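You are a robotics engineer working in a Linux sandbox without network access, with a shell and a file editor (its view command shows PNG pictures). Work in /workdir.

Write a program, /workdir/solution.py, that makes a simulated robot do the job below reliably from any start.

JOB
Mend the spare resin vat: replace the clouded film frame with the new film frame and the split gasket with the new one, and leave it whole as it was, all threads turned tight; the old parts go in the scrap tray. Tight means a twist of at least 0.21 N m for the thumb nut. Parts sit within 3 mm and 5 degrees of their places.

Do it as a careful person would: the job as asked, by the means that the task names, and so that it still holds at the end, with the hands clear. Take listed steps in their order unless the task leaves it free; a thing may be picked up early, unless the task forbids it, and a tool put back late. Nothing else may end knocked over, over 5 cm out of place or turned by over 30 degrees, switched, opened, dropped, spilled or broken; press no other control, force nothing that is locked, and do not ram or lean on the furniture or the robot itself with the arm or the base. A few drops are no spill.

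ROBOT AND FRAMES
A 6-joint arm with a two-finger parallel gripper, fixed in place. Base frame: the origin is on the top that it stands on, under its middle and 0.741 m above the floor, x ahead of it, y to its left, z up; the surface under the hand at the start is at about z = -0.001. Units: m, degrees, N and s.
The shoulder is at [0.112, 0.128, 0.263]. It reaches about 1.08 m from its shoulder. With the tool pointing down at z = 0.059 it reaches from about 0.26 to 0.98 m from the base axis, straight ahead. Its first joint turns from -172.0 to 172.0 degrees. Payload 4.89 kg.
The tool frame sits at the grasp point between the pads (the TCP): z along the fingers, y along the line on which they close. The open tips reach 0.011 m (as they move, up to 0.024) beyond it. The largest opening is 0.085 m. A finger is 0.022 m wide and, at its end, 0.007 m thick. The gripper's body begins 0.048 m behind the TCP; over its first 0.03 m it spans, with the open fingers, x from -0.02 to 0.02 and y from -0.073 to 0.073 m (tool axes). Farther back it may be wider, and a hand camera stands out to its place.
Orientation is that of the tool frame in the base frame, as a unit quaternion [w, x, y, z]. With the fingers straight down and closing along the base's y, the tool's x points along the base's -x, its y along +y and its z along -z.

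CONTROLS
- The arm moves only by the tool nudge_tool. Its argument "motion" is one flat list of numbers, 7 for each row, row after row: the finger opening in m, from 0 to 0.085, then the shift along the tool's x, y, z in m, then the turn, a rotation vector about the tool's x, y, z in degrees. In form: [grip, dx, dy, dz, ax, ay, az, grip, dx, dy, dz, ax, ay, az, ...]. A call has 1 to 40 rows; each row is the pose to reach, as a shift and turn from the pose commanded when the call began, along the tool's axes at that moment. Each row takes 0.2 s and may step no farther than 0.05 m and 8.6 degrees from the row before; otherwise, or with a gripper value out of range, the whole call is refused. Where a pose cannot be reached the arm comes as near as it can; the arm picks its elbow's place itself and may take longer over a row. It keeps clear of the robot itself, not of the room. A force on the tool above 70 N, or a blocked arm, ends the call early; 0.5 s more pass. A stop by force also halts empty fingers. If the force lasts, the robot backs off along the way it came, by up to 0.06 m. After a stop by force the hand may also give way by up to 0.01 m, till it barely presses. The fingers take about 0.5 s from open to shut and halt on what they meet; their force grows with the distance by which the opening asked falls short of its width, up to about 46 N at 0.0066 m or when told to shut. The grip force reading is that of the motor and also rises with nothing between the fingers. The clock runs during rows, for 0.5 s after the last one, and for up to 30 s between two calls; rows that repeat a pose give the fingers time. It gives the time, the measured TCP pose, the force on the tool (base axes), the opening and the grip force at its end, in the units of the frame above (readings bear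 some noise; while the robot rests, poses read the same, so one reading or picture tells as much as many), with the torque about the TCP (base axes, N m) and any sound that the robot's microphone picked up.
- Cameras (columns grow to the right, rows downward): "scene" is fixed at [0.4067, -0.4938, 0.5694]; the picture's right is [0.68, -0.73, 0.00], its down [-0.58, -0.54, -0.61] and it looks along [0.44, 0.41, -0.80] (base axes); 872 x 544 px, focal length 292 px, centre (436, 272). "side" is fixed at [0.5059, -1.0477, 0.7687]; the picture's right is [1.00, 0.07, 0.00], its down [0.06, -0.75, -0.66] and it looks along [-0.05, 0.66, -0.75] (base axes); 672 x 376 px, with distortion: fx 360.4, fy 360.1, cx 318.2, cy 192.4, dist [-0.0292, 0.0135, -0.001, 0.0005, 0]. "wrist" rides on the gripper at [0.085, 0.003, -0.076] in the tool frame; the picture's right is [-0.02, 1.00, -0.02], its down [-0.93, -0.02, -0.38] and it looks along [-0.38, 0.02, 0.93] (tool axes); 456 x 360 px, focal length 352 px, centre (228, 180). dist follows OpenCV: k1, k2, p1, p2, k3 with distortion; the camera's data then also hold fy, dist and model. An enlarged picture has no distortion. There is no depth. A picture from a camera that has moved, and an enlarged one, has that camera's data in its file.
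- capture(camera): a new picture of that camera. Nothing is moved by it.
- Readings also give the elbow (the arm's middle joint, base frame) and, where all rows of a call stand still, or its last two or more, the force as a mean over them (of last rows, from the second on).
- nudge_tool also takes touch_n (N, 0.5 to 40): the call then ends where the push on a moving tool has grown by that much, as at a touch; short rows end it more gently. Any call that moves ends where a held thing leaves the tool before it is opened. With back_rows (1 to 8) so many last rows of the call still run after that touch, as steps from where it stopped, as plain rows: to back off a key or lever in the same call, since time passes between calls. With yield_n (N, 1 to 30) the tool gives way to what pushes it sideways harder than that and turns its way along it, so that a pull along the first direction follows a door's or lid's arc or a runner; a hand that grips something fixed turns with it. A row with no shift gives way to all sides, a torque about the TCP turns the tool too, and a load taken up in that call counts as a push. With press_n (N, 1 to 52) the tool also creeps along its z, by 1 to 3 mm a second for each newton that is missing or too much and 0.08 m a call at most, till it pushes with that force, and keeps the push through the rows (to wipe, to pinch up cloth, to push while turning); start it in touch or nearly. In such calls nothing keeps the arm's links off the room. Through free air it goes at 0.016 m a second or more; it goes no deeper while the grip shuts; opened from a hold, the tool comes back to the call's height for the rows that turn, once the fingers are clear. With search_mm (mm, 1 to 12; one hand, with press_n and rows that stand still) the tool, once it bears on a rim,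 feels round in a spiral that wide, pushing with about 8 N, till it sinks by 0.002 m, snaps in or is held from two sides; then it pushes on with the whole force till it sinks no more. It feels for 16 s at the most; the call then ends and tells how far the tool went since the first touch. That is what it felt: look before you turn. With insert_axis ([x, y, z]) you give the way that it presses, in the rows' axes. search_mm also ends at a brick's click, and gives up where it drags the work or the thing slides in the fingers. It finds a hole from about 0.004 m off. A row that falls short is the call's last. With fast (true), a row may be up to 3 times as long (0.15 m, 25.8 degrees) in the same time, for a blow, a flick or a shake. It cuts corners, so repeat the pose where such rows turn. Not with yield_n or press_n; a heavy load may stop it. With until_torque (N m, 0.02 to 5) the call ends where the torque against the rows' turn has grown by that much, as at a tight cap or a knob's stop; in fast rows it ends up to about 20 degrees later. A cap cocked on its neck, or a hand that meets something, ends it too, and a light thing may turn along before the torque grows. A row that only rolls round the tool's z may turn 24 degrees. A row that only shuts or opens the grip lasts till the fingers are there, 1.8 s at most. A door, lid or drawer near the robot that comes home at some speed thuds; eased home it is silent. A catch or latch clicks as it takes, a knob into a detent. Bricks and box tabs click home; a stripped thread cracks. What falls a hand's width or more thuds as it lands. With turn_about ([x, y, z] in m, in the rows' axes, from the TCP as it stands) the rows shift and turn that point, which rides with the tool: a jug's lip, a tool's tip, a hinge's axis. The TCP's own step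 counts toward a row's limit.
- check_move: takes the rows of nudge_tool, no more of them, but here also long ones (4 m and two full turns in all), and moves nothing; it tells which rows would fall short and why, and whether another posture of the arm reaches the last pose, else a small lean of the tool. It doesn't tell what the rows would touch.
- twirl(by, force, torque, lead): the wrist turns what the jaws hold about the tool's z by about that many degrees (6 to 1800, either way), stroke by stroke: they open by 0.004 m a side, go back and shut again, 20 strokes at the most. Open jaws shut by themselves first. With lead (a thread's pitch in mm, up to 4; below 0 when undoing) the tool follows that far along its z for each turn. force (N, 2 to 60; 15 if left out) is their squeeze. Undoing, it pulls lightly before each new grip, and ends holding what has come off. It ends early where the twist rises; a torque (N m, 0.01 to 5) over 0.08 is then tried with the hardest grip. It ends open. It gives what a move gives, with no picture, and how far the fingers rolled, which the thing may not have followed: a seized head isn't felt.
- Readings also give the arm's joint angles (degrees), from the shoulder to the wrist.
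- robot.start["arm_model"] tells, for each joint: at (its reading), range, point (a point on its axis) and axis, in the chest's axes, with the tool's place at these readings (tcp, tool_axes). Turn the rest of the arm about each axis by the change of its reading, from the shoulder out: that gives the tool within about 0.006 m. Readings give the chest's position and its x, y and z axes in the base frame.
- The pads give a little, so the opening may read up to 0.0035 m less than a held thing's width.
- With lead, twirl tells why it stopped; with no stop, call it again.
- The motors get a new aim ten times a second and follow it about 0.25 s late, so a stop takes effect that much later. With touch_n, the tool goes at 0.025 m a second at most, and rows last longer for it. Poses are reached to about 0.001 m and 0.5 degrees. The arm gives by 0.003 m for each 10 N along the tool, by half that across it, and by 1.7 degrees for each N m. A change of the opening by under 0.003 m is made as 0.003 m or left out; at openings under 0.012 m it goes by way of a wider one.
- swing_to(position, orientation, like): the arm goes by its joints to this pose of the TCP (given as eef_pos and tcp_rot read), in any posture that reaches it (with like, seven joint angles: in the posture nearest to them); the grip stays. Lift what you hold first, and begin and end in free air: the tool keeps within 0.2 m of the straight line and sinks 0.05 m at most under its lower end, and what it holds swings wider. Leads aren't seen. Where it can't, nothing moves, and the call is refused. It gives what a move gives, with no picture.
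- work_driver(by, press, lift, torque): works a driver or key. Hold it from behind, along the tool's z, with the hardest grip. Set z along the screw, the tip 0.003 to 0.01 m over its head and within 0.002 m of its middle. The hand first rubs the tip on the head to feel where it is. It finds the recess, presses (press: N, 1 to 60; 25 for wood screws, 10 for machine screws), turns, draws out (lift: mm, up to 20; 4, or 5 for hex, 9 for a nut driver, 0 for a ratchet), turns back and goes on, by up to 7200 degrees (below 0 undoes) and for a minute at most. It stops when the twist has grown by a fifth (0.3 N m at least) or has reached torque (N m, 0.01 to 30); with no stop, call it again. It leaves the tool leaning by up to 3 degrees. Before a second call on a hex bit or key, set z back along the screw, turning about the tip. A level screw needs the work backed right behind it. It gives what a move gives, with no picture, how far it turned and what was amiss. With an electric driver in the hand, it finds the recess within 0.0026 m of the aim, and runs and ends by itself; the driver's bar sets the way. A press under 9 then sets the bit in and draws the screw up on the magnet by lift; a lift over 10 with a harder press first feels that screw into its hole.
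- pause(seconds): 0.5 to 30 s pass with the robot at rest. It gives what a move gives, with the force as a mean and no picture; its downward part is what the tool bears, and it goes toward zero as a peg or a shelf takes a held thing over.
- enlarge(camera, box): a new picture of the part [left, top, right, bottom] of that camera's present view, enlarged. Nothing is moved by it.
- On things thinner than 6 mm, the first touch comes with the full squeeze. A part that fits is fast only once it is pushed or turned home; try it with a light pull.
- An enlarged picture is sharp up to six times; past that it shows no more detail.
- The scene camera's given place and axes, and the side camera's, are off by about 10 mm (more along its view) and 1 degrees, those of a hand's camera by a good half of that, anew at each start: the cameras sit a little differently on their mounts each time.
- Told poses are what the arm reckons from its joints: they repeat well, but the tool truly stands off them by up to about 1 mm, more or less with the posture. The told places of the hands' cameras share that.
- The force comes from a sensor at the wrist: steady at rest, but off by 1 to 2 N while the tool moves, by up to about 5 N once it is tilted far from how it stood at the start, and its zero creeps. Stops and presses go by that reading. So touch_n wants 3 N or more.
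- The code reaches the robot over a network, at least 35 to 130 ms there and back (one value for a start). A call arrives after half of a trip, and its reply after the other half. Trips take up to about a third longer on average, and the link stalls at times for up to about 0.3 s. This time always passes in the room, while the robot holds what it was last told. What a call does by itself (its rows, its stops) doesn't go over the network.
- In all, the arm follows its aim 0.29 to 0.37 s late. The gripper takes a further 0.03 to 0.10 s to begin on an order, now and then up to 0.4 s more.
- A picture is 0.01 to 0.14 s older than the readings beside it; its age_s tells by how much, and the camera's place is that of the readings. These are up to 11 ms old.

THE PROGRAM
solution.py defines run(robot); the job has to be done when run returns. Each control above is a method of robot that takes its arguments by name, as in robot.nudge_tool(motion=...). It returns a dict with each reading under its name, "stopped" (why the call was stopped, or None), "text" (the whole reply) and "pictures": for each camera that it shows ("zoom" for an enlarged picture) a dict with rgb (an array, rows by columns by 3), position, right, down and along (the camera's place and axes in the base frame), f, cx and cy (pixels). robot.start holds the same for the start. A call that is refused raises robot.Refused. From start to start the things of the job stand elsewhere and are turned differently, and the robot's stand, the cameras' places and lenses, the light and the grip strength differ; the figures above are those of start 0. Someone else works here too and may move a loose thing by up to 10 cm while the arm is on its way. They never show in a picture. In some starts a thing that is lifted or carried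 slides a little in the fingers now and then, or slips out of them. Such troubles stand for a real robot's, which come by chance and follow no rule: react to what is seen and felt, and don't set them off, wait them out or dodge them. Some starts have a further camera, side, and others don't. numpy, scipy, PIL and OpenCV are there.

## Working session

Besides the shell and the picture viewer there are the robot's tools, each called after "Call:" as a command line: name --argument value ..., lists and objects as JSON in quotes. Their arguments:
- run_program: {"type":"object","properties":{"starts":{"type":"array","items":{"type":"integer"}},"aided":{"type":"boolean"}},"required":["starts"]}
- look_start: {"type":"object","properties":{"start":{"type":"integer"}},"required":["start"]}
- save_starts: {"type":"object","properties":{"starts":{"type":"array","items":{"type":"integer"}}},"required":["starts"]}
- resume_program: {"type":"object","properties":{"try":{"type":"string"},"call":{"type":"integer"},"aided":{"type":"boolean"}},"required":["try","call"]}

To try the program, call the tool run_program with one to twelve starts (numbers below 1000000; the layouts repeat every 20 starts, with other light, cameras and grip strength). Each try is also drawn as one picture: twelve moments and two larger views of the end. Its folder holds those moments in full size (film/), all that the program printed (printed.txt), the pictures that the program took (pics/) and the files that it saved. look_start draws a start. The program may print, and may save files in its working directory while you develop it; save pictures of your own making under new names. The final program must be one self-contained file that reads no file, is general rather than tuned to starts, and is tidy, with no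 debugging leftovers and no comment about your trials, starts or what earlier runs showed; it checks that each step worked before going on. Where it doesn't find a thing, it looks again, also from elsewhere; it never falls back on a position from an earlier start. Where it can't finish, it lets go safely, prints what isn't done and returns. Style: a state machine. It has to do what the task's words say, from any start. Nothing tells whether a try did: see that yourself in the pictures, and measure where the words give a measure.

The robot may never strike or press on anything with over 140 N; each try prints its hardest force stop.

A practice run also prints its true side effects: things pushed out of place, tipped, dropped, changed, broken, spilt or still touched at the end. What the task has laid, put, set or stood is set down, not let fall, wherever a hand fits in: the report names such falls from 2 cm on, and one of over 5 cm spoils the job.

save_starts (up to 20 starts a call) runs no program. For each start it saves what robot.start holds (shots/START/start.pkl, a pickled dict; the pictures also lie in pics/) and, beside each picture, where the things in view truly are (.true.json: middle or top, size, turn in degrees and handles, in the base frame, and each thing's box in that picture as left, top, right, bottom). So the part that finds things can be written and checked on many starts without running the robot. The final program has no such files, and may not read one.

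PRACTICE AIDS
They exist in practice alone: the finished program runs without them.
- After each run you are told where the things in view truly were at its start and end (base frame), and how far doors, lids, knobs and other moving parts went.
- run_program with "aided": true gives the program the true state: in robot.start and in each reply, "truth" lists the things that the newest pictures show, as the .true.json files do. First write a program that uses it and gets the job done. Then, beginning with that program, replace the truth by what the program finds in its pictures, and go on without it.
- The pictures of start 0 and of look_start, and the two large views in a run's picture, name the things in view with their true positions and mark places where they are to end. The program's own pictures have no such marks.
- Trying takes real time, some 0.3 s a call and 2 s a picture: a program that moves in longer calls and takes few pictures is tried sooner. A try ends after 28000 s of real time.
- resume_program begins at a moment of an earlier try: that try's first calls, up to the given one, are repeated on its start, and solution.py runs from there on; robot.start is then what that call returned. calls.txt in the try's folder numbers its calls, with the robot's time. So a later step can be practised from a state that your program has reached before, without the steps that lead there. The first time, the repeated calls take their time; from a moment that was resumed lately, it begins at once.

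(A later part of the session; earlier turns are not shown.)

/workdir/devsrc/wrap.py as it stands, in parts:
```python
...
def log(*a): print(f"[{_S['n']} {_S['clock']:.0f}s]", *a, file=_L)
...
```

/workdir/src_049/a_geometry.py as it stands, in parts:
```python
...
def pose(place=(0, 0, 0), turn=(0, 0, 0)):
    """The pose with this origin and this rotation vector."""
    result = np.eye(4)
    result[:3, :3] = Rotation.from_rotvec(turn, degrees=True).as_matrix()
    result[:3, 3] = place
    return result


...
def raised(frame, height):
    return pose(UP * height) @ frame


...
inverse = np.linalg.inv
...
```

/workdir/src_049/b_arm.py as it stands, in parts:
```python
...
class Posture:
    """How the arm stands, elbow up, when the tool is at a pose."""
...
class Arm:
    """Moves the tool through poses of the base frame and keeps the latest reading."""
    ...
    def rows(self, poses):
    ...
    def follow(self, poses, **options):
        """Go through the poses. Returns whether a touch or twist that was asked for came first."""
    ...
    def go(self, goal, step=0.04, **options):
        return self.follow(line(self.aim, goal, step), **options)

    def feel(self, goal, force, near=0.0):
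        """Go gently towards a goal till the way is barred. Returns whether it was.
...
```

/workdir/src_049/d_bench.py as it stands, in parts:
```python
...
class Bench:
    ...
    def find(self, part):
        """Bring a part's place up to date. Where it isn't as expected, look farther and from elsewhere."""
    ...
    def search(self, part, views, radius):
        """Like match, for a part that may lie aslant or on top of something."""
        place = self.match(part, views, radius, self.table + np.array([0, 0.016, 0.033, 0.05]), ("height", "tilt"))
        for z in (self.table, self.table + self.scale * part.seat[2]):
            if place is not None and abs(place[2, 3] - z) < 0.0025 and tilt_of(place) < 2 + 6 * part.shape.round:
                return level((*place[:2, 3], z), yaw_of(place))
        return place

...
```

View /workdir/tmp/m.png

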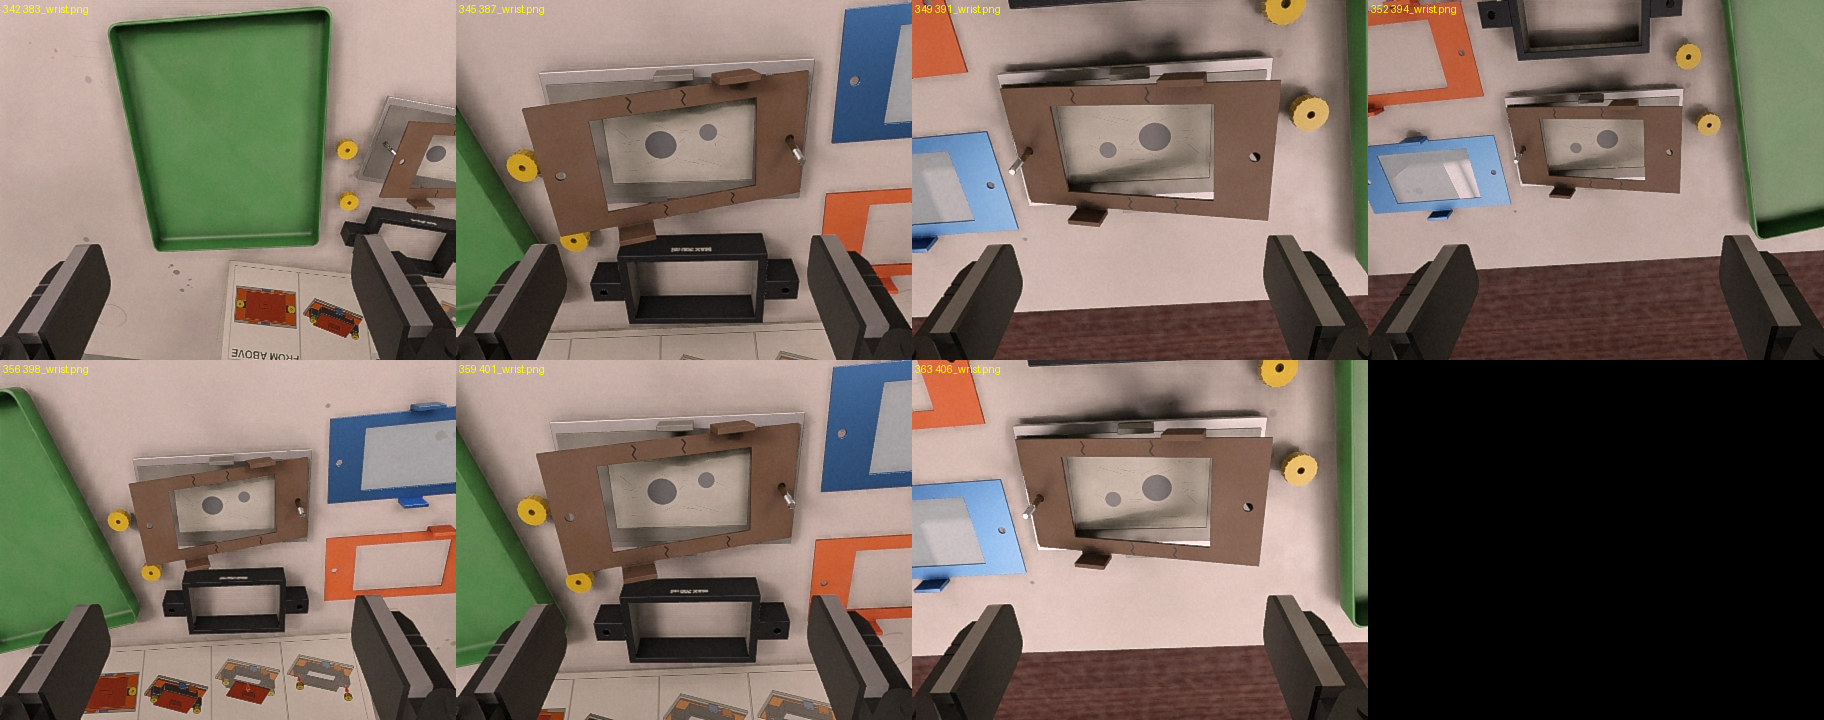

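```bash
cd /workdir && grep -h "found split gasket" runs/0[2-5]*/log.txt | grep -v 't0\.[0-9])' | wc -l; grep "found split gasket" runs/0[2-5]*/log.txt | grep -v 't0\.[0-9])' | cut -c6-130; ./lg 050_start285 115 147 | cut -c1-150; cat src/a_geometry.py src/b_arm.py > solution.py; cat >> solution.py <<'E'

def run(robot):
    arm=Arm(robot); arm.opening=0
    def T(tag):
        r=robot.capture(camera='scene')
        print(tag,r.get('clock'),arm.reading['contact_force'],[(t['name'],t['centre'],t['tilt']) for t in r['truth'] if t['name'] in('vat body','split gasket') and 'centre' in t])
    T('start')
    arm.go(raised(arm.aim,.0015)); T('1.5')
    for k in range(6):
        arm.feel(raised(arm.aim,.01),10); T(k)
    for k in range(4):
        robot.pause(seconds=2); T('wait')
E
```

```text
9
028_start18/log.txt:[304 442s]  found split gasket (119.4,-628.1,31.7 y120.2 t9.1) ERR [ 0.3  0.5 -0.2] yaw 0.2 truetilt 9
028_start18/log.txt:[336 470s]  found split gasket (119.2,-628.2,31.7 y120.5 t9.1) ERR [-0.9 -0.6 -2.2] yaw 0.5 truetilt 9
028_start18/log.txt:[368 499s]  found split gasket (122.8,-626.9,31.7 y121.8 t9.1) ERR [2.7 0.8 4.8] yaw 0.8 truetilt 8
029_start11/log.txt:[378 506s]  found split gasket (552.3,117.0,17.8 y151.1 t3.5) ERR [-0.1  0.6 -1.5] yaw 0.1 truetilt 4
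033_start52/log.txt:[683 902s]  found split gasket (224.9,502.8,16.3 y76.6 t4.0) 
034_start72/log.txt:[613 739s]  found split gasket (211.8,543.4,17.7 y93.8 t4.4) 
050_start265/log.txt:[363 484s]  found split gasket (569.2,-23.1,30.3 y172.2 t14.2) 
050_start265/log.txt:[431 572s]  found split gasket (860.7,27.9,-0.9 y-175.4 t6.8) 
050_start285/log.txt:[381 547s]  found split gasket (593.7,82.5,-0.8 y168.7 t5.4) 
[115 138s] plan vat body grip (44.1,40.7,42.1 y0.0 t0.0) goal (569.0,-27.0,8.1 y171.1 t0.0) strain [0.0, 0.0]
[117 142s] . n 12 [0.4506, -0.1574, 0.1131] j6 -31.4 F [0.0, 0.2, 0.1] T [-0.05, 0.01, 0.01] w 0.0187 
[118 143s] . n 1 [0.4499, -0.1568, 0.0803] j6 -31.1 F [-0.1, 0.0, -0.2] T [-0.01, -0.03, 0.01] w 0.0187 
[119 144s] . p 0 {'seconds': 0.5} [0.45, -0.1567, 0.0804] j6 -31.1 F [-0.07, 0.13, -0.21] T [-0.03, -0.01, 0.02] w 0.0187 
[120 147s] . n 8 {'touch_n': 6} [0.4506, -0.1579, 0.0509] j6 -31.1 F [-1.3, 0.3, 1.8] T [-0.18, 0.05, 0.01] w 0.0191 
[121 148s] . n 1 [0.4509, -0.1577, 0.0514] j6 -31.3 F [0.26, -2.04, 2.17] T [-0.02, 0.05, 0.03] w 0.0084 
[122 151s] . n 9 [0.4696, -0.1481, 0.0901] j6 -20.3 F [-3.2, -0.8, -7.7] T [-0.22, -0.22, 0.01] w 0.0084 
[123 155s] . n 17 [0.5372, -0.0523, 0.0907] j6 -6.2 F [-4.5, -4.8, -6.2] T [-0.3, -0.41, -0.38] w 0.0084 
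[124 156s] . n 1 [0.5362, -0.0527, 0.0878] j6 -7.0 F [-4.8, -3.5, -6.3] T [-0.19, -0.28, -0.18] w 0.0084 
[125 157s] . n 1 [0.5346, -0.0535, 0.0844] j6 -7.6 F [-3.6, -3.0, -6.7] T [-0.38, -0.23, -0.27] w 0.0084 
[126 158s] . n 1 [0.533, -0.0542, 0.0806] j6 -8.3 F [-3.1, -2.7, -7.2] T [-0.21, -0.35, -0.22] w 0.0084 
[127 159s] . n 1 [0.5318, -0.0546, 0.078] j6 -8.8 F [-3.2, -3.2, -6.5] T [-0.3, -0.28, -0.28] w 0.0084 
[128 160s] . n 1 [0.5299, -0.0551, 0.0745] j6 -9.5 F [-3.7, -3.9, -6.1] T [-0.25, -0.24, -0.31] w 0.0084 
[129 161s] . n 1 [0.5283, -0.0556, 0.0708] j6 -10.2 F [-2.1, -2.6, -6.8] T [-0.26, -0.25, -0.28] w 0.0084 
[130 162s] . n 1 [0.5272, -0.0565, 0.0677] j6 -10.8 F [-2.4, -2.9, -7.4] T [-0.16, -0.22, -0.24] w 0.0084 
[131 163s] . n 1 [0.526, -0.0572, 0.0642] j6 -11.5 F [-2.6, -2.1, -7.1] T [-0.25, -0.51, -0.27] w 0.0084 
[132 164s] . n 1 [0.5248, -0.0577, 0.0608] j6 -12.2 F [-0.8, -1.9, -9.1] T [-0.29, -0.06, -0.27] w 0.0084 
[133 165s] . n 1 [0.5239, -0.0581, 0.058] j6 -12.9 F [1.7, -0.5, -10.0] T [-0.22, -0.13, -0.2] w 0.0084 
[134 166s] . n 1 [0.5227, -0.0593, 0.0543] j6 -13.7 F [1.8, -0.8, -9.8] T [-0.24, -0.11, -0.27] w 0.0084 
[135 167s] . n 1 [0.5211, -0.0597, 0.052] j6 -14.2 F [3.1, -1.1, -7.2] T [0.1, 0.18, -0.34] w 0.0084 
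[136 168s] . n 1 [0.5202, -0.0605, 0.0504] j6 -15.0 F [5.6, 2.6, -2.9] T [0.02, 0.41, -0.31] w 0.0084 
[137 169s] . n 1 [0.5203, -0.0603, 0.0509] j6 -14.9 F [-0.02, 0.99, 1.0] T [-0.03, -0.07, 0.0] w 0.0187 
[138 170s] . n 2 [0.519, -0.0605, 0.1002] j6 -15.5 F [-0.4, 0.4, -1.2] T [-0.06, -0.07, -0.02] w 0.0187 
[140 174s] . n 13 [0.5722, -0.0586, 0.2216] j6 -103.1 F [-1.1, -0.5, -0.6] T [0.06, -0.16, -0.01] w 0.0851 
[143 180s] . n 22 [0.5663, -0.0019, 0.2214] j6 61.8 F [0.4, 0.7, -0.3] T [-0.11, 0.04, 0.01] w 0.0851 
[144 181s] . n 3 [0.5651, 0.0052, 0.2214] j6 84.1 F [-0.9, -0.3, -0.2] T [0.02, -0.14, 0.0] w 0.0851 
[145 181s] spot black [(0.29, '(569.0,-19.0,8.1 y168.0 t0.0)')]
[145 181s] fit black 2 (570.2,-26.7,8.1 y170.3 t0.0) scale [0.98 0.98] sup 0.52
[147 183s] . n 4 [0.57, 0.0591, 0.3512] j6 90.4 F [-0.3, 0.3, -0.5] T [-0.06, -0.06, -0.01] w 0.0851 
```

Call:
resume_program --try "050_start285" --call 346 --aided true

```text
start 285: the program ran to its end; ended at 516 s after 23 calls; force stops 0; side effects: spare vat tub is still touched; picture: runs/051_start285/film.png
truly, at the start (base frame, m): vat carrier middle [0.501, -0.125, 0.024], turned -9.0 degrees; new film frame middle [0.344, -0.032, 0.004], turned -7.0 degrees; new gasket middle [0.363, 0.117, 0.004], turned -7.0 degrees; vat body middle [0.501, -0.125, 0.026], turned -9.0 degrees; dust cover middle [0.502, -0.125, 0.049], turned -9.0 degrees; thumb nut middle [0.416, -0.111, 0.053], turned -43.0 degrees; thumb nut middle [0.587, -0.138, 0.05], turned -9.0 degrees; clouded film frame middle [0.501, -0.125, 0.015], turned -9.0 degrees; split gasket middle [0.501, -0.125, 0.018], turned -9.0 degrees; scrap tray top [0.863, -0.032, -0.003], turned 4.0 degrees; leaflet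 middle [0.655, 0.295, 0.131], turned -7.0 degrees
truly, at the end (base frame, m): vat carrier middle [0.57, -0.028, 0.023], turned -10.0 degrees; new film frame middle [0.344, -0.031, 0.004], turned -7.0 degrees; new gasket middle [0.363, 0.117, 0.004], turned -7.0 degrees; vat body middle [0.57, -0.028, 0.086], turned -10.0 degrees; dust cover middle [0.146, 0.374, 0.006], turned -9.0 degrees; thumb nut middle [0.69, 0.047, 0.002], turned -77.0 degrees; thumb nut middle [0.489, 0.093, 0.002], turned 38.0 degrees; clouded film frame middle [0.57, -0.027, 0.014], turned -10.0 degrees; split gasket middle [0.57, -0.027, 0.017], turned -10.0 degrees; scrap tray top [0.863, -0.032, -0.003], turned 4.0 degrees; scrap tray middle [0.863, -0.032, 0.009], turned 4.0 degrees; leaflet middle [0.655, 0.295, 0.131], turned -7.0 degrees
start None [-0.4, -0.8, -0.9] [('vat body', [0.57, -0.027, 0.025], 0), ('split gasket', [0.57, -0.027, 0.017], 0)]
1.5 None [-0.8, 0.2, -2.6] [('vat body', [0.57, -0.027, 0.025], 0), ('split gasket', [0.57, -0.027, 0.016], 0)]
0 None [-1.0, -0.5, -6.3] [('vat body', [0.57, -0.027, 0.036], 0), ('split gasket', [0.57, -0.028, 0.028], 0)]
1 None [-1.1, 0.0, -6.3] [('vat body', [0.57, -0.028, 0.046], 0), ('split gasket', [0.57, -0.028, 0.038], 0)]
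2 None [-0.4, -2.4, -5.8] [('vat body', [0.57, -0.028, 0.056], 1), ('split gasket', [0.57, -0.027, 0.016], 1)]
3 None [-0.8, -0.2, -5.2] [('vat body', [0.57, -0.028, 0.067], 1), ('split gasket', [0.57, -0.027, 0.017], 0)]
4 None [-0.4, -0.1, -4.8] [('vat body', [0.57, -0.028, 0.076], 1), ('split gasket', [0.57, -0.027, 0.017], 0)]
5 None [-0.6, 0.3, -4.9] [('vat body', [0.57, -0.028, 0.086], 1), ('split gasket', [0.57, -0.027, 0.017], 0)]
wait None [-0.6, 0.3, -4.9] [('vat body', [0.57, -0.028, 0.086], 1), ('split gasket', [0.57, -0.027, 0.017], 0)]
wait None [-0.6, 0.3, -4.9] [('vat body', [0.57, -0.028, 0.086], 1), ('split gasket', [0.57, -0.027, 0.017], 0)]
wait None [-0.6, 0.3, -4.9] [('vat body', [0.57, -0.028, 0.086], 1), ('split gasket', [0.57, -0.027, 0.017], 0)]
wait None [-0.6, 0.3, -4.9] [('vat body', [0.57, -0.028, 0.086], 1), ('split gasket', [0.57, -0.027, 0.017], 0)]
```

```bash
cd /workdir; ./lg 050_start277 418 459 '^\[[0-9]+ [0-9]+s\] +(\. |found|plan|low|SET|REC)' | cut -c1-230; echo; grep -n "force" runs/050_start291/log.txt | grep -v "changed" | cut -c1-260
```

```text
[419 610s] . n 9 [0.9192, -0.0061, 0.1788] j6 -106.8 F [-0.7, 0.1, -0.7] T [-0.02, -0.08, 0.03] w 0.0853 
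[422 616s] . n 22 [0.9105, 0.0176, 0.1785] j6 59.6 F [-0.4, 0.4, -0.9] T [-0.04, -0.05, 0.0] w 0.0853 
[423 617s] . n 2 [0.9106, 0.0197, 0.1787] j6 74.7 F [-0.5, 0.1, -0.8] T [0.0, -0.06, 0.01] w 0.0853 
[424 617s] found new gasket (913.7,6.4,-10.8 y7.5 t0.0) 
[426 617s] plan new gasket grip (-40.7,-58.5,30.8 y180.0 t0.0) goal (617.9,142.3,2.8 y21.5 t0.0) strain [0.0, 0.0]
[428 621s] . n 13 [0.8809, -0.057, 0.1035] j6 -20.8 F [0.1, 0.6, 0.1] T [-0.08, 0.03, 0.0] w 0.0148 
[429 622s] . n 2 [0.8812, -0.0572, 0.0496] j6 -20.7 F [-0.3, -0.2, 0.2] T [0.02, -0.05, 0.03] w 0.0148 
[430 624s] . p 0 {'seconds': 0.5} [0.8812, -0.0572, 0.0499] j6 -20.7 F [-0.41, -0.21, 0.31] T [0.04, -0.04, 0.04] w 0.0148 
[431 626s] . n 8 {'touch_n': 6} [0.8812, -0.0571, 0.0202] j6 -20.7 F [-1.0, 0.5, -0.5] T [-0.07, -0.14, 0.05] w 0.0148 
[432 627s] . n 1 [0.8812, -0.0571, 0.0201] j6 -20.7 F [-0.99, 0.31, -0.42] T [-0.05, -0.11, 0.07] w 0.0048 
[433 628s] . n 1 [0.8811, -0.0573, 0.0209] j6 -20.7 F [-0.7, 0.4, -0.8] T [-0.08, -0.05, 0.04] w 0.0048 
[434 633s] . n 21 {'touch_n': 7} [0.8806, -0.0568, 0.1033] j6 -20.7 F [-0.3, 0.3, -2.2] T [-0.08, 0.0, 0.02] w 0.0048 
[436 636s] . n 9 [0.6028, 0.0727, 0.1045] j6 -27.2 F [7.0, 1.2, -0.7] T [0.01, -0.33, -0.71] w 0.0056 
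[437 637s] . n 21 {'touch_n': 4} [0.602, 0.0738, 0.0983] j6 -27.1 F [5.6, 3.1, -1.5] T [0.08, -0.31, -0.46] w 0.0052 TOUCH r4
[438 638s] . n 20 {'touch_n': 4} [0.6019, 0.0735, 0.0977] j6 -27.1 F [2.5, 1.4, -1.7] T [-0.05, -0.24, -0.29] w 0.0052 TOUCH r3
[438 638s] lowered new gasket 64.2
[439 650s] . n 3 {'press_n': 4, 'search_mm': 5} [0.6074, 0.0725, 0.0595] j6 -34.7 F [1.07, 0.26, 0.82] T [-0.07, -0.02, -0.01] w 0.0052 stopped in row 3: it sank and bears again, or is held from two sides; the 
[440 651s] . n 10 {'touch_n': 4} [0.6077, 0.0726, 0.0597] j6 -34.5 F [0.8, 0.3, 1.1] T [0.05, -0.03, 0.01] w 0.0048 TOUCH r2
[441 652s] . n 10 {'touch_n': 4} [0.6076, 0.0724, 0.0599] j6 -33.8 F [0.7, -0.3, 0.4] T [-0.01, -0.04, -0.01] w 0.0048 TOUCH r2
[441 652s] lowered new gasket 26.4
[442 669s] . n 3 {'press_n': 4, 'search_mm': 5} [0.6033, 0.077, 0.0606] j6 -28.8 F [0.59, -0.38, 2.92] T [0.02, -0.1, -0.01] w 0.0048 the tool went since the first touch: [-0.0044, 0.0046, 0.0006]
[443 670s] . n 10 {'touch_n': 4} [0.6035, 0.0771, 0.0607] j6 -28.6 F [0.0, -0.6, 0.6] T [-0.02, -0.14, -0.01] w 0.0048 TOUCH r2
[444 672s] . n 10 {'touch_n': 4} [0.6036, 0.0774, 0.0608] j6 -28.6 F [0.5, 0.5, 0.1] T [-0.04, 0.01, 0.01] w 0.0048 TOUCH r2
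[444 672s] lowered new gasket 27.3
[444 672s] SETBACK put_on the new gasket does not go into its seat
[444 672s] RECOVER
[445 673s] . n 1 [0.6035, 0.0776, 0.0615] j6 -28.6 F [0.4, 0.0, -1.9] T [0.0, 0.07, 0.02] w 0.0048 
[446 675s] . n 9 {'touch_n': 7} [0.6023, 0.0749, 0.0958] j6 -28.9 F [-0.6, -0.3, -1.6] T [0.02, -0.08, 0.01] w 0.0048 
[447 675s] plan new gasket grip (-40.7,-58.5,30.8 y180.0 t0.0) goal (890.0,125.0,-10.8 y19.9 t0.0) strain [0.0, 0.0]
[449 678s] . n 7 [0.8717, 0.0576, 0.1033] j6 -25.5 F [-0.3, 0.0, -1.2] T [-0.05, 0.0, 0.02] w 0.0048 
[450 682s] . n 22 {'touch_n': 4} [0.8727, 0.0573, 0.0497] j6 -25.6 F [-0.7, 1.0, -0.4] T [-0.08, -0.19, 0.06] w 0.0048 TOUCH r16
[451 683s] . n 11 {'touch_n': 4} [0.8722, 0.0569, 0.0483] j6 -25.6 F [0.4, 0.1, -0.5] T [0.02, 0.02, 0.03] w 0.0048 TOUCH r3
[452 684s] . n 11 {'touch_n': 4} [0.8722, 0.0572, 0.0479] j6 -25.6 F [0.1, 0.4, -0.4] T [0.03, -0.14, 0.04] w 0.0048 TOUCH r3
[452 684s] lowered new gasket 28.0
[452 684s] SETBACK recover something is in the way of the new gasket
[452 684s] RECOVER
[453 685s] . n 1 [0.8714, 0.0565, 0.0488] j6 -25.6 F [0.0, -0.5, -0.6] T [0.14, 0.0, 0.02] w 0.0048 
[454 688s] . n 14 {'touch_n': 7} [0.8716, 0.0571, 0.103] j6 -25.7 F [-0.1, 0.7, -2.6] T [-0.14, 0.02, 0.0] w 0.0048 
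[455 688s] plan new gasket grip (-40.7,-58.5,30.8 y180.0 t0.0) goal (895.0,85.0,-10.8 y20.0 t0.0) strain [0.0, 0.0]
[457 690s] . n 2 [0.8767, 0.0158, 0.1034] j6 -28.6 F [-0.3, 0.3, -0.3] T [-0.08, 0.0, 0.04] w 0.0048 
[458 694s] . n 22 {'touch_n': 4} [0.8768, 0.0159, 0.047] j6 -28.6 F [-0.4, 0.3, -0.3] T [0.08, -0.1, 0.01] w 0.0048 TOUCH r17
[459 695s] . n 10 {'touch_n': 4} [0.8769, 0.016, 0.0471] j6 -28.5 F [0.2, 1.2, -1.4] T [-0.1, -0.22, 0.01] w 0.0048 TOUCH r2
[459 695s] lowered new gasket 27.2
[459 695s] SETBACK recover something is in the way of the new gasket
[459 695s] RECOVER

887:[773 1128s]     . n 3 {'press_n': 4, 'search_mm': 5} [0.3252, 0.0773, 0.0782] j6 15.0 F [-0.14, -0.48, 3.17] T [0.07, -0.07, -0.02] w 0.0141 stopped in row 3: the force on the tool passed its limit at 114 N (the the tool went since the first touch: [0.0005
888:[774 1129s]     . n 3 {'touch_n': 4} [0.3247, 0.0775, 0.0813] j6 14.7 F [-1.3, 0.4, 3.4] T [-0.08, -0.13, 0.0] w 0.0141 stopped in row 1: the force on the tool passed its limit at 76 N (the  stops so far: 2, the hardest at 114 N
```

```bash
cd /workdir && ./lg 050_start291 735 790 '^\[[0-9]+ [0-9]+s\] +(\. |found|plan|low|SET|REC|STATE)' | tail -32 | cut -c1-230; ls runs/050_start277/film; python3 - <<'E'
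from PIL import Image
import glob
f=sorted(glob.glob('/workdir/runs/050_start277/film/*'))
print([Image.open(x).size for x in f][:3])
E
```

```text
[748 1078s] . n 13 [0.3407, 0.0787, 0.2322] j6 106.2 F [-0.8, 0.4, 0.0] T [-0.07, -0.11, -0.01] w 0.0852 
[751 1081s] . n 12 [0.3233, 0.0931, 0.2325] j6 18.5 F [-0.1, 0.0, 0.3] T [-0.01, -0.02, -0.01] w 0.0852 
[752 1081s] found vat body (324.0,78.5,14.1 y152.2 t0.0) 
[754 1086s] . n 15 [-0.002, 0.3706, 0.192] j6 -4.1 F [-0.1, 0.0, 0.4] T [0.01, -0.01, 0.0] w 0.0852 
[757 1089s] . n 13 [0.0064, 0.3915, 0.1917] j6 85.3 F [-0.6, -0.2, 0.2] T [0.01, -0.09, 0.0] w 0.0852 
[758 1089s] found dust cover (14.2,378.5,-2.4 y172.4 t0.0) 
[760 1089s] plan dust cover grip (0.0,0.0,37.4 y0.0 t0.0) goal (323.5,78.3,42.0 y152.4 t0.0) strain [0.0, np.float64(0.6)]
[762 1091s] . n 2 [0.0145, 0.3783, 0.1178] j6 83.6 F [-0.6, -0.1, 0.5] T [0.01, -0.09, 0.0] w 0.024 
[763 1092s] . n 2 [0.0144, 0.3784, 0.0646] j6 83.6 F [-0.3, -0.1, 0.8] T [0.02, -0.06, -0.01] w 0.024 
[764 1093s] . p 0 {'seconds': 0.5} [0.0144, 0.3785, 0.0649] j6 83.6 F [-0.36, -0.19, 0.79] T [0.02, -0.05, -0.01] w 0.024 
[765 1095s] . n 8 {'touch_n': 6} [0.0145, 0.3784, 0.0348] j6 84.1 F [-0.2, -0.1, 0.5] T [0.02, -0.03, 0.01] w 0.024 
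[766 1096s] . n 1 [0.0145, 0.3784, 0.0348] j6 84.1 F [-0.33, 0.02, 0.9] T [-0.01, -0.04, 0.0] w 0.0141 
[767 1097s] . n 1 [0.0143, 0.3783, 0.0363] j6 84.1 F [-0.1, -0.1, -0.4] T [0.01, -0.02, -0.02] w 0.0141 
[768 1102s] . n 21 {'touch_n': 7} [0.0144, 0.3783, 0.1178] j6 84.1 F [-0.1, 0.2, -1.1] T [-0.02, -0.02, -0.02] w 0.0141 
[770 1106s] . n 18 [0.3234, 0.0788, 0.1186] j6 15.1 F [-0.3, -0.4, -0.2] T [0.05, -0.04, 0.0] w 0.0141 
[771 1109s] . n 13 {'touch_n': 4} [0.3238, 0.0789, 0.0835] j6 15.1 F [0.1, -0.8, -0.2] T [0.06, -0.08, -0.03] w 0.0141 TOUCH r11
[772 1110s] . n 5 {'touch_n': 4} [0.3247, 0.0783, 0.0826] j6 15.2 F [1.4, -1.2, -0.7] T [-0.02, -0.08, -0.07] w 0.0141 TOUCH r3
[772 1110s] lowered dust cover 3.2
[773 1128s] . n 3 {'press_n': 4, 'search_mm': 5} [0.3252, 0.0773, 0.0782] j6 15.0 F [-0.14, -0.48, 3.17] T [0.07, -0.07, -0.02] w 0.0141 stopped in row 3: the force on the tool passed its limit at 114 N (the th
[774 1129s] . n 3 {'touch_n': 4} [0.3247, 0.0775, 0.0813] j6 14.7 F [-1.3, 0.4, 3.4] T [-0.08, -0.13, 0.0] w 0.0141 stopped in row 1: the force on the tool passed its limit at 76 N (the stops so far: 2, the har
[775 1129s] . n 4 {'touch_n': 4} [0.3266, 0.0772, 0.0802] j6 14.8 F [1.4, -1.0, 0.0] T [0.14, 0.12, -0.02] w 0.0141 TOUCH r1
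[775 1129s] lowered dust cover 0.8
[776 1130s] . n 1 [0.3265, 0.0772, 0.0786] j6 14.7 F [-0.28, -0.07, 0.55] T [0.01, -0.03, -0.01] w 0.0252 stops so far: 2, the hardest at 114 N
[777 1132s] . n 2 [0.3262, 0.0772, 0.1095] j6 14.7 F [-0.3, -0.2, -0.6] T [0.03, -0.05, -0.02] w 0.0252 stops so far: 2, the hardest at 114 N
[779 1135s] . n 13 [0.3393, 0.0799, 0.2361] j6 106.3 F [-0.3, -0.2, -0.2] T [0.03, -0.04, -0.01] w 0.0852 stops so far: 2, the hardest at 114 N
[782 1138s] . n 12 [0.3228, 0.0944, 0.2363] j6 18.7 F [0.0, -0.5, 0.3] T [0.08, 0.0, -0.01] w 0.0852 stops so far: 2, the hardest at 114 N
[783 1138s] found dust cover (323.8,78.8,42.0 y152.3 t0.0) 
[783 1138s] STATE check the work
[785 1142s] . n 13 [0.2538, 0.1652, 0.1882] j6 -42.0 F [0.3, -0.6, 1.0] T [0.12, 0.01, -0.05] w 0.0852 stops so far: 2, the hardest at 114 N
[788 1147s] . n 22 [0.2664, 0.1398, 0.1936] j6 107.2 F [0.7, 0.3, 0.7] T [-0.02, 0.08, -0.03] w 0.0852 stops so far: 2, the hardest at 114 N
[789 1148s] . n 3 [0.2583, 0.13, 0.1945] j6 128.2 F [0.2, 0.2, 0.5] T [-0.01, 0.01, -0.02] w 0.0852 stops so far: 2, the hardest at 114 N
[790 1148s] found thumb nut (241.2,120.3,48.2 y152.4 t0.0) 
00_0s.png
01_19s.png
02_54s.png
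03_85s.png
04_124s.png
05_156s.png
06_229s.png
07_289s.png
08_403s.png
09_499s.png
10_669s.png
11_734s.png
[(640, 400), (640, 400), (640, 400)]
```

View /workdir/runs/050_start277/film.png

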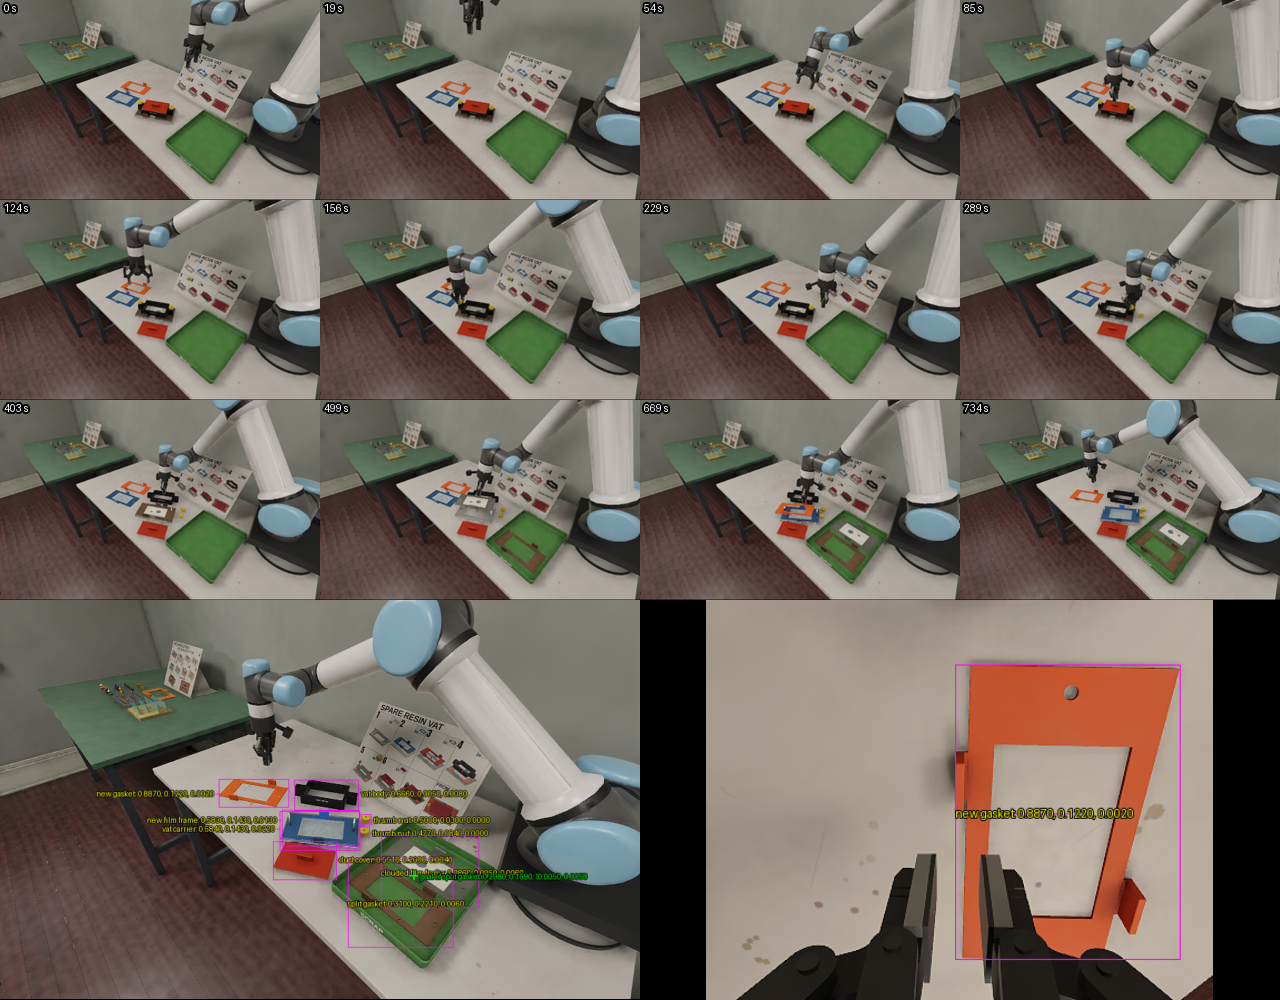

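```bash
cd /workdir && python3 - <<'E'
import glob,re,collections
S=collections.Counter(); H=collections.defaultdict(list)
for f in sorted(glob.glob('runs/0[2-5]*/log.txt')):
    r=int(f[5:8])
    if r not in (28,29,33,34,46,47,49,50): continue
    L=open(f).read().split('\n'); st=''; first=True
    for i,l in enumerate(L):
        if 'STATE' in l: st=l.split('STATE ')[1]; first=True
        if 'search_mm' in l and first: S[st]+=1; first=False
        if 'passed its limit' in l: print(f[5:-8],st,re.sub(r'\s+',' ',l)[:60],l[l.find('limit'):][:16])
        m=re.search(r'lowered (.*) ([-\d.]+)$',l)
        if m and first: H[st].append(float(m[2]))
for k,v in H.items(): print(k,len(v),'searches',S[k],'odd',sorted(x for x in v if abs(x)>2.5))
E
grep -n -A1 "^773\|^774" runs/050_start291/calls.txt | cut -c1-400
```

```text
029_start36 fit the new frame [426 527s] . n 8 {'touch_n': 6} [0.3448, 0.9426, 0.0375] j6  limit at 70 N (t
029_start36 fit the new frame [427 528s] . n 2 {'touch_n': 6} [0.3453, 0.9416, 0.0349] j6  limit at 70 N (t
046_start152 stand the vat free [245 164s] . n 16 {'press_n': 4} [0.0742, 0.319, 0.0305] j6  limit at 70 N (t
046_start152 stand the vat free [246 164s] . n 16 {'press_n': 4} [0.0742, 0.3176, 0.0306] j6 limit at 70 N (t
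046_start152 stand the vat free [247 167s] . n 16 {'press_n': 4} [0.0747, 0.3185, 0.0315] j6 limit at 70 N (t
046_start152 stand the vat free [248 168s] . n 16 {'press_n': 4} [0.0742, 0.3188, 0.0314] j6 limit at 70 N (t
046_start152 stand the vat free [249 168s] . n 16 {'press_n': 4} [0.0742, 0.3181, 0.0322] j6 limit at 70 N (t
046_start152 stand the vat free [250 169s] . n 16 {'press_n': 4} [0.0739, 0.318, 0.0305] j6  limit at 70 N (t
046_start152 stand the vat free [251 170s] . n 16 {'press_n': 4} [0.0734, 0.3178, 0.0309] j6 limit at 70 N (t
046_start152 stand the vat free [252 172s] . n 16 {'press_n': 4} [0.0866, 0.3134, 0.031] j6  limit at 103 N (
046_start152 stand the vat free [253 172s] . n 16 {'press_n': 4} [0.0859, 0.3138, 0.0309] j6 limit at 90 N (t
046_start172 stand the vat free [159 127s] . n 16 {'press_n': 4} [0.0755, 0.3144, 0.0316] j6 limit at 70 N (t
046_start172 stand the vat free [161 132s] . n 16 {'press_n': 4} [0.0773, 0.3137, 0.0312] j6 limit at 70 N (t
046_start172 stand the vat free [163 139s] . n 16 {'press_n': 4} [0.0791, 0.3097, 0.0268] j6 limit at 70 N (t
046_start172 stand the vat free [164 141s] . n 16 {'press_n': 4} [0.0823, 0.3132, 0.0268] j6 limit at 70 N (t
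046_start172 stand the vat free [165 144s] . n 16 {'press_n': 4} [0.083, 0.3102, 0.0268] j6  limit at 74 N (t
046_start192 stand the vat free [129 130s] . n 16 {'press_n': 4} [0.0696, 0.318, 0.032] j6 - limit at 70 N (t
046_start192 stand the vat free [131 137s] . n 16 {'press_n': 4} [0.0748, 0.3143, 0.0314] j6 limit at 70 N (t
046_start192 stand the vat free [132 139s] . n 16 {'press_n': 4} [0.0766, 0.3155, 0.0307] j6 limit at 70 N (t
046_start192 stand the vat free [133 139s] . n 16 {'press_n': 4} [0.0763, 0.3148, 0.031] j6  limit at 70 N (t
046_start192 stand the vat free [135 146s] . n 16 {'press_n': 4} [0.0809, 0.3094, 0.0269] j6 limit at 70 N (t
046_start192 stand the vat free [137 152s] . n 16 {'press_n': 4} [0.0842, 0.3068, 0.027] j6  limit at 70 N (t
050_start291 fit the cover [773 1128s] . n 3 {'press_n': 4, 'search_mm': 5} [0.3252, 0. limit at 114 N (
050_start291 fit the cover [774 1129s] . n 3 {'touch_n': 4} [0.3247, 0.0775, 0.0813] j6 limit at 76 N (t
take the cover off 90 searches 0 odd [4.3, 4.9, 6.3, 22.6, 24.1]
take the first nut off 82 searches 0 odd [-6.4, -3.2, -2.7, -2.7, -2.7, -2.7, 4.5]
take the second nut off 82 searches 0 odd [-4.8, -4.3, -4.0, -3.2, -2.6]
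take the body off 79 searches 0 odd [-6.5, 3.0, 6.4, 10.6]
scrap the split gasket 83 searches 0 odd [-2.7, 6.0, 6.6, 6.8, 7.4, 9.2, 9.9, 10.5, 10.7, 15.4, 15.5, 27.9, 30.2, 55.2, 58.7]
scrap the clouded frame 84 searches 0 odd [3.3, 3.5, 4.9, 5.4, 5.8, 5.9, 6.0, 6.6, 7.3, 7.7, 13.2, 15.4, 31.2, 31.5, 32.2, 32.9, 32.9, 33.4, 34.2]
fit the new frame 76 searches 17 odd [2.8, 3.7, 6.3, 7.8, 8.8, 29.0, 30.5, 31.0, 31.7, 32.4, 33.0, 33.4, 33.8, 34.3, 37.8, 47.6, 47.6, 48.3, 48.9, 49.9, 52.4, 53.9]
fit the new gasket 76 searches 24 odd [2.9, 8.1, 8.7, 8.7, 24.4, 25.1, 28.0, 28.3, 28.5, 28.8, 29.5, 29.6, 29.7, 30.6, 31.4, 44.9, 45.4, 45.6, 45.9, 46.5, 46.5, 46.7, 46.8, 47.6, 48.7, 49.8, 50.6, 64.2]
fit the body 72 searches 8 odd [3.1, 4.6, 20.7, 21.5, 27.0, 27.3, 40.7, 43.4, 43.7, 47.7]
tighten the first nut 72 searches 31 odd [-4.2, -3.1, 3.3, 3.7, 3.7, 3.8, 3.9, 3.9, 4.0, 4.1, 4.1, 4.1, 4.2, 4.2, 4.2, 4.2, 4.3, 4.3, 4.4, 4.4, 4.5, 4.5, 4.5, 4.6, 4.6, 4.6, 4.7, 4.7, 4.8, 4.8, 5.0, 5.1, 5.1]
tighten the second nut 72 searches 26 odd [-4.3, -2.8, -2.8, 2.8, 3.4, 3.7, 3.7, 3.9, 4.0, 4.0, 4.1, 4.1, 4.2, 4.2, 4.3, 4.4, 4.5, 4.5, 4.5, 4.6, 4.6, 4.7, 4.8, 4.9, 4.9, 4.9, 4.9, 5.0, 5.4, 5.5]
fit the cover 70 searches 17 odd [2.9, 2.9, 3.2, 3.5, 3.5, 3.5, 3.7, 4.0, 4.3, 4.4, 4.4, 4.5, 5.0]
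773:773 1128.2 s nudge_tool
774:774 1128.7 s nudge_tool
775-775 1129.4 s nudge_tool
```

```bash
cd /workdir && cat src/a_geometry.py src/b_arm.py > solution.py; cat >> solution.py <<'E'

def run(robot):
    arm=Arm(robot); arm.opening=0
    def T(tag,names,cam='wrist'):
        r=robot.capture(camera=cam)
        print(tag,arm.reading['eef_pos'],arm.reading['contact_force'],[(t['centre'],t['yaw'],t['tilt']) for t in r['truth'] if t['name'] in names and 'centre' in t])
    if arm.pose[0,3]>.8:
        N=['new gasket']; T('start',N)
        arm.go(raised(arm.aim,.0015)); arm.feel(raised(arm.aim,.082),7); T('up',N)
        for k in range(4):
            arm.go(pose((-.03,.015,0))@arm.aim); T(k,N)
    else:
        N=['dust cover','vat body']; T('start',N)
        down=[float(v) for v in -arm.aim[2,:3]]
        arm.follow([arm.aim]*3,press_n=4,search_mm=5,insert_axis=down); print(arm.reading['stopped']); T('searched',N)
E
```

```text
(no output)
```

Call:
resume_program --try "050_start277" --call 432 --aided true

```text
start 277: the program ran to its end; ended at 637 s after 12 calls; force stops 0; side effects: spare vat gasket is still touched; picture: runs/052_start277/film.png
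truly, at the start (base frame, m): vat carrier middle [0.621, 0.143, 0.022], turned -159.0 degrees; new film frame middle [0.894, 0.155, 0.002], turned -173.0 degrees; new gasket middle [0.914, 0.007, 0.002], turned -173.0 degrees; vat body middle [0.621, 0.143, 0.025], turned -159.0 degrees; dust cover middle [0.621, 0.143, 0.049], turned -159.0 degrees; thumb nut middle [0.707, 0.176, 0.053], turned 116.0 degrees; thumb nut middle [0.534, 0.11, 0.053], turned 126.0 degrees; clouded film frame middle [0.621, 0.143, 0.013], turned -159.0 degrees; split gasket middle [0.621, 0.143, 0.016], turned -159.0 degrees; scrap tray top [0.299, 0.159, -0.005], turned 169.0 degrees; leaflet middle [0.45, -0.172, 0.12], turned 167.0 degrees; scrap tray middle [0.299, 0.159, 0.006], turned 169.0 degrees
truly, at the end (base frame, m): vat carrier middle [0.619, 0.143, 0.022], turned -159.0 degrees; new film frame middle [0.618, 0.142, 0.013], turned -159.0 degrees; new gasket middle [0.793, 0.066, 0.074], turned -173.0 degrees; vat body middle [0.666, 0.005, 0.008], turned -159.0 degrees; dust cover middle [0.552, 0.26, 0.004], turned -159.0 degrees; thumb nut middle [0.48, 0.086, 0.0], turned 14.0 degrees; thumb nut middle [0.5, 0.03, 0.0], turned 71.0 degrees; clouded film frame middle [0.286, 0.095, 0.006], turned -11.0 degrees; split gasket middle [0.31, 0.221, 0.006], turned 169.0 degrees; scrap tray top [0.298, 0.159, -0.005], turned 169.0 degrees; leaflet middle [0.45, -0.172, 0.12], turned 167.0 degrees
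start [0.8813, -0.0572, 0.0202] [-0.8, 0.2, -0.5] [([0.914, 0.006, 0.002], -173.0, 0)]
up [0.8811, -0.0569, 0.1033] [-0.9, 0.6, -1.9] [([0.914, 0.006, 0.085], -173.0, 0)]
0 [0.8505, -0.0417, 0.1033] [-0.2, -0.3, -0.4] [([0.883, 0.021, 0.085], -173.0, 0)]
1 [0.8207, -0.0272, 0.1036] [0.4, -0.2, -1.0] [([0.852, 0.036, 0.074], -173.0, 10)]
2 [0.7908, -0.0127, 0.1038] [0.4, -0.1, -1.0] [([0.822, 0.05, 0.074], -173.0, 10)]
3 [0.7612, 0.0028, 0.1036] [-0.3, -0.2, -1.3] [([0.793, 0.066, 0.074], -173.0, 10)]
```

Call:
resume_program --try "050_start291" --call 772 --aided true

```text
start 291: the program ran to its end; ended at 1124 s after 3 calls; force stops 1, the hardest at 80 N; side effects: spare vat lid is still touched; picture: runs/053_start291/film.png
truly, at the start (base frame, m): vat carrier middle [0.323, 0.08, 0.039], turned -28.0 degrees; new film frame middle [0.312, 0.129, 0.01], turned 10.0 degrees; new gasket middle [0.287, 0.277, 0.01], turned 9.0 degrees; vat body middle [0.324, 0.08, 0.043], turned -27.0 degrees; dust cover middle [0.325, 0.081, 0.067], turned -28.0 degrees; thumb nut middle [0.242, 0.125, 0.066], turned 35.0 degrees; thumb nut middle [0.404, 0.039, 0.072], turned -28.0 degrees; clouded film frame middle [0.324, 0.079, 0.031], turned -27.0 degrees; split gasket middle [0.324, 0.079, 0.034], turned -27.0 degrees; scrap tray top [0.817, 0.278, 0.003], turned -5.0 degrees
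truly, at the end (base frame, m): vat carrier middle [0.323, 0.078, 0.03], turned -28.0 degrees; new film frame middle [0.323, 0.079, 0.021], turned -28.0 degrees; new gasket middle [0.324, 0.078, 0.024], turned -28.0 degrees; vat body middle [0.324, 0.078, 0.032], turned -28.0 degrees; dust cover middle [0.323, 0.079, 0.057], turned -28.0 degrees; thumb nut middle [0.242, 0.121, 0.059], turned 76.0 degrees; thumb nut middle [0.404, 0.035, 0.059], turned -20.0 degrees; clouded film frame middle [0.823, 0.344, 0.014], turned -5.0 degrees; split gasket middle [0.811, 0.216, 0.014], turned -5.0 degrees; scrap tray top [0.817, 0.278, 0.003], turned -5.0 degrees
start [0.3243, 0.0783, 0.0827] [1.4, -1.2, -0.7] [([0.325, 0.078, 0.032], -28.0, 0), ([0.324, 0.078, 0.06], -28.0, 0)]
stopped in row 3: the force on the tool passed its limit at 80 N (the readings are from after the stop); the commanded pose is now the measured one
searched [0.3245, 0.0786, 0.0763] [-0.9, -0.8, 0.6] [([0.324, 0.078, 0.032], -28.0, 0), ([0.324, 0.079, 0.057], -28.0, 0)]
```

```bash
cd /workdir; cat src/a_geometry.py src/b_arm.py > solution.py; cat >> solution.py <<'E'

def run(robot):
    arm=Arm(robot); arm.opening=0
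    seat=arm.aim.copy(); seat[:3,3]=(.3235,.0783,.0794)
    for y in (-2,-1,0,1,2):
        row=[]
        for x in (-2,-1,0,1,2):
            g=seat@pose((x/1000,y/1000,0))
            arm.go(raised(arm.aim,.0794+.008-arm.aim[2,3])); arm.go(raised(g,.008))
            arm.feel(raised(g,-.012),4,.0135)
            e=(inverse(g)@arm.pose)[:3,3]*1000
            row.append(f"{-e[2]:5.1f}({e[0]:4.1f},{e[1]:4.1f}){'!' if 'limit' in (arm.reading['stopped'] or '') else ' '}")
        print(y,*row)
E
```

```text
(no output)
```

Call:
resume_program --try "050_start291" --call 772 --aided true

```text
start 291: the program crashed; ended at 1121 s after 11 calls; force stops 0; side effects: spare vat lid is still touched; picture: runs/054_start291/film.png
truly, at the start (base frame, m): vat carrier middle [0.323, 0.08, 0.039], turned -28.0 degrees; new film frame middle [0.312, 0.129, 0.01], turned 10.0 degrees; new gasket middle [0.287, 0.277, 0.01], turned 9.0 degrees; vat body middle [0.324, 0.08, 0.043], turned -27.0 degrees; dust cover middle [0.325, 0.081, 0.067], turned -28.0 degrees; thumb nut middle [0.242, 0.125, 0.066], turned 35.0 degrees; thumb nut middle [0.404, 0.039, 0.072], turned -28.0 degrees; clouded film frame middle [0.324, 0.079, 0.031], turned -27.0 degrees; split gasket middle [0.324, 0.079, 0.034], turned -27.0 degrees; scrap tray top [0.817, 0.278, 0.003], turned -5.0 degrees
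truly, at the end (base frame, m): vat carrier middle [0.324, 0.077, 0.03], turned -28.0 degrees; new film frame middle [0.325, 0.078, 0.021], turned -28.0 degrees; new gasket middle [0.325, 0.077, 0.024], turned -28.0 degrees; vat body middle [0.325, 0.078, 0.032], turned -28.0 degrees; dust cover middle [0.322, 0.077, 0.062], turned -28.0 degrees; thumb nut middle [0.243, 0.12, 0.059], turned 76.0 degrees; thumb nut middle [0.406, 0.034, 0.059], turned -20.0 degrees; clouded film frame middle [0.823, 0.344, 0.014], turned -5.0 degrees; split gasket middle [0.811, 0.216, 0.014], turned -5.0 degrees; scrap tray top [0.817, 0.278, 0.003], turned -5.0 degrees
Traceback (most recent call last):
  File "solution.py", line 327, in run
    arm.feel(raised(g,-.012),4,.0135)
    ~~~~~~~~^^^^^^^^^^^^^^^^^^^^^^^^^
  File "solution.py", line 291, in feel
    while self.go(goal, 0.004, touch_n=force):
          ~~~~~~~^^^^^^^^^^^^^^^^^^^^^^^^^^^^
  File "solution.py", line 283, in go
    return self.follow(line(self.aim, goal, step), **options)
           ~~~~~~~~~~~^^^^^^^^^^^^^^^^^^^^^^^^^^^^^^^^^^^^^^^
  File "solution.py", line 271, in follow
    raise Setback("the arm fell short")
<run_path>.Setback: the arm fell short
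```

```bash
cd /workdir && cat src/a_geometry.py src/b_arm.py > solution.py; cat >> solution.py <<'E'

def run(robot):
    arm=Arm(robot); arm.opening=0
    seat=arm.aim.copy(); seat[:3,3]=(.3235,.0783,.0794)
    print(arm.reading['joint angles'],arm.reading['elbow'])
    p=Posture(seat); print(p.ahead,p.stretch,p.roll,p.swing)
    for z in (0,-.012,.04):
        print(z,[('ok' if not (r:=robot.check_move(motion=arm.rows([pose((dx,0,z))@seat])).get('would fall short')) else 'X') for dx in (-.04,-.02,-.01,-.005,0,.005,.01,.02)])
    print(robot.check_move(motion=arm.rows([pose((-.08,0,0))@seat]))['text'])
    try:
      for y in (-2,-1,0,1,2):
        for x in (-2,-1,0,1,2):
            g=seat@pose((x/1000,y/1000,0))
            arm.go(raised(arm.aim,.0794+.008-arm.aim[2,3])); arm.go(raised(g,.008))
            arm.feel(raised(g,-.012),4,.0135)
            print(x,y,arm.reading['eef_pos'],arm.reading['joint angles'])
    except Setback: print(arm.reading['text'])
E
```

```text
(no output)
```

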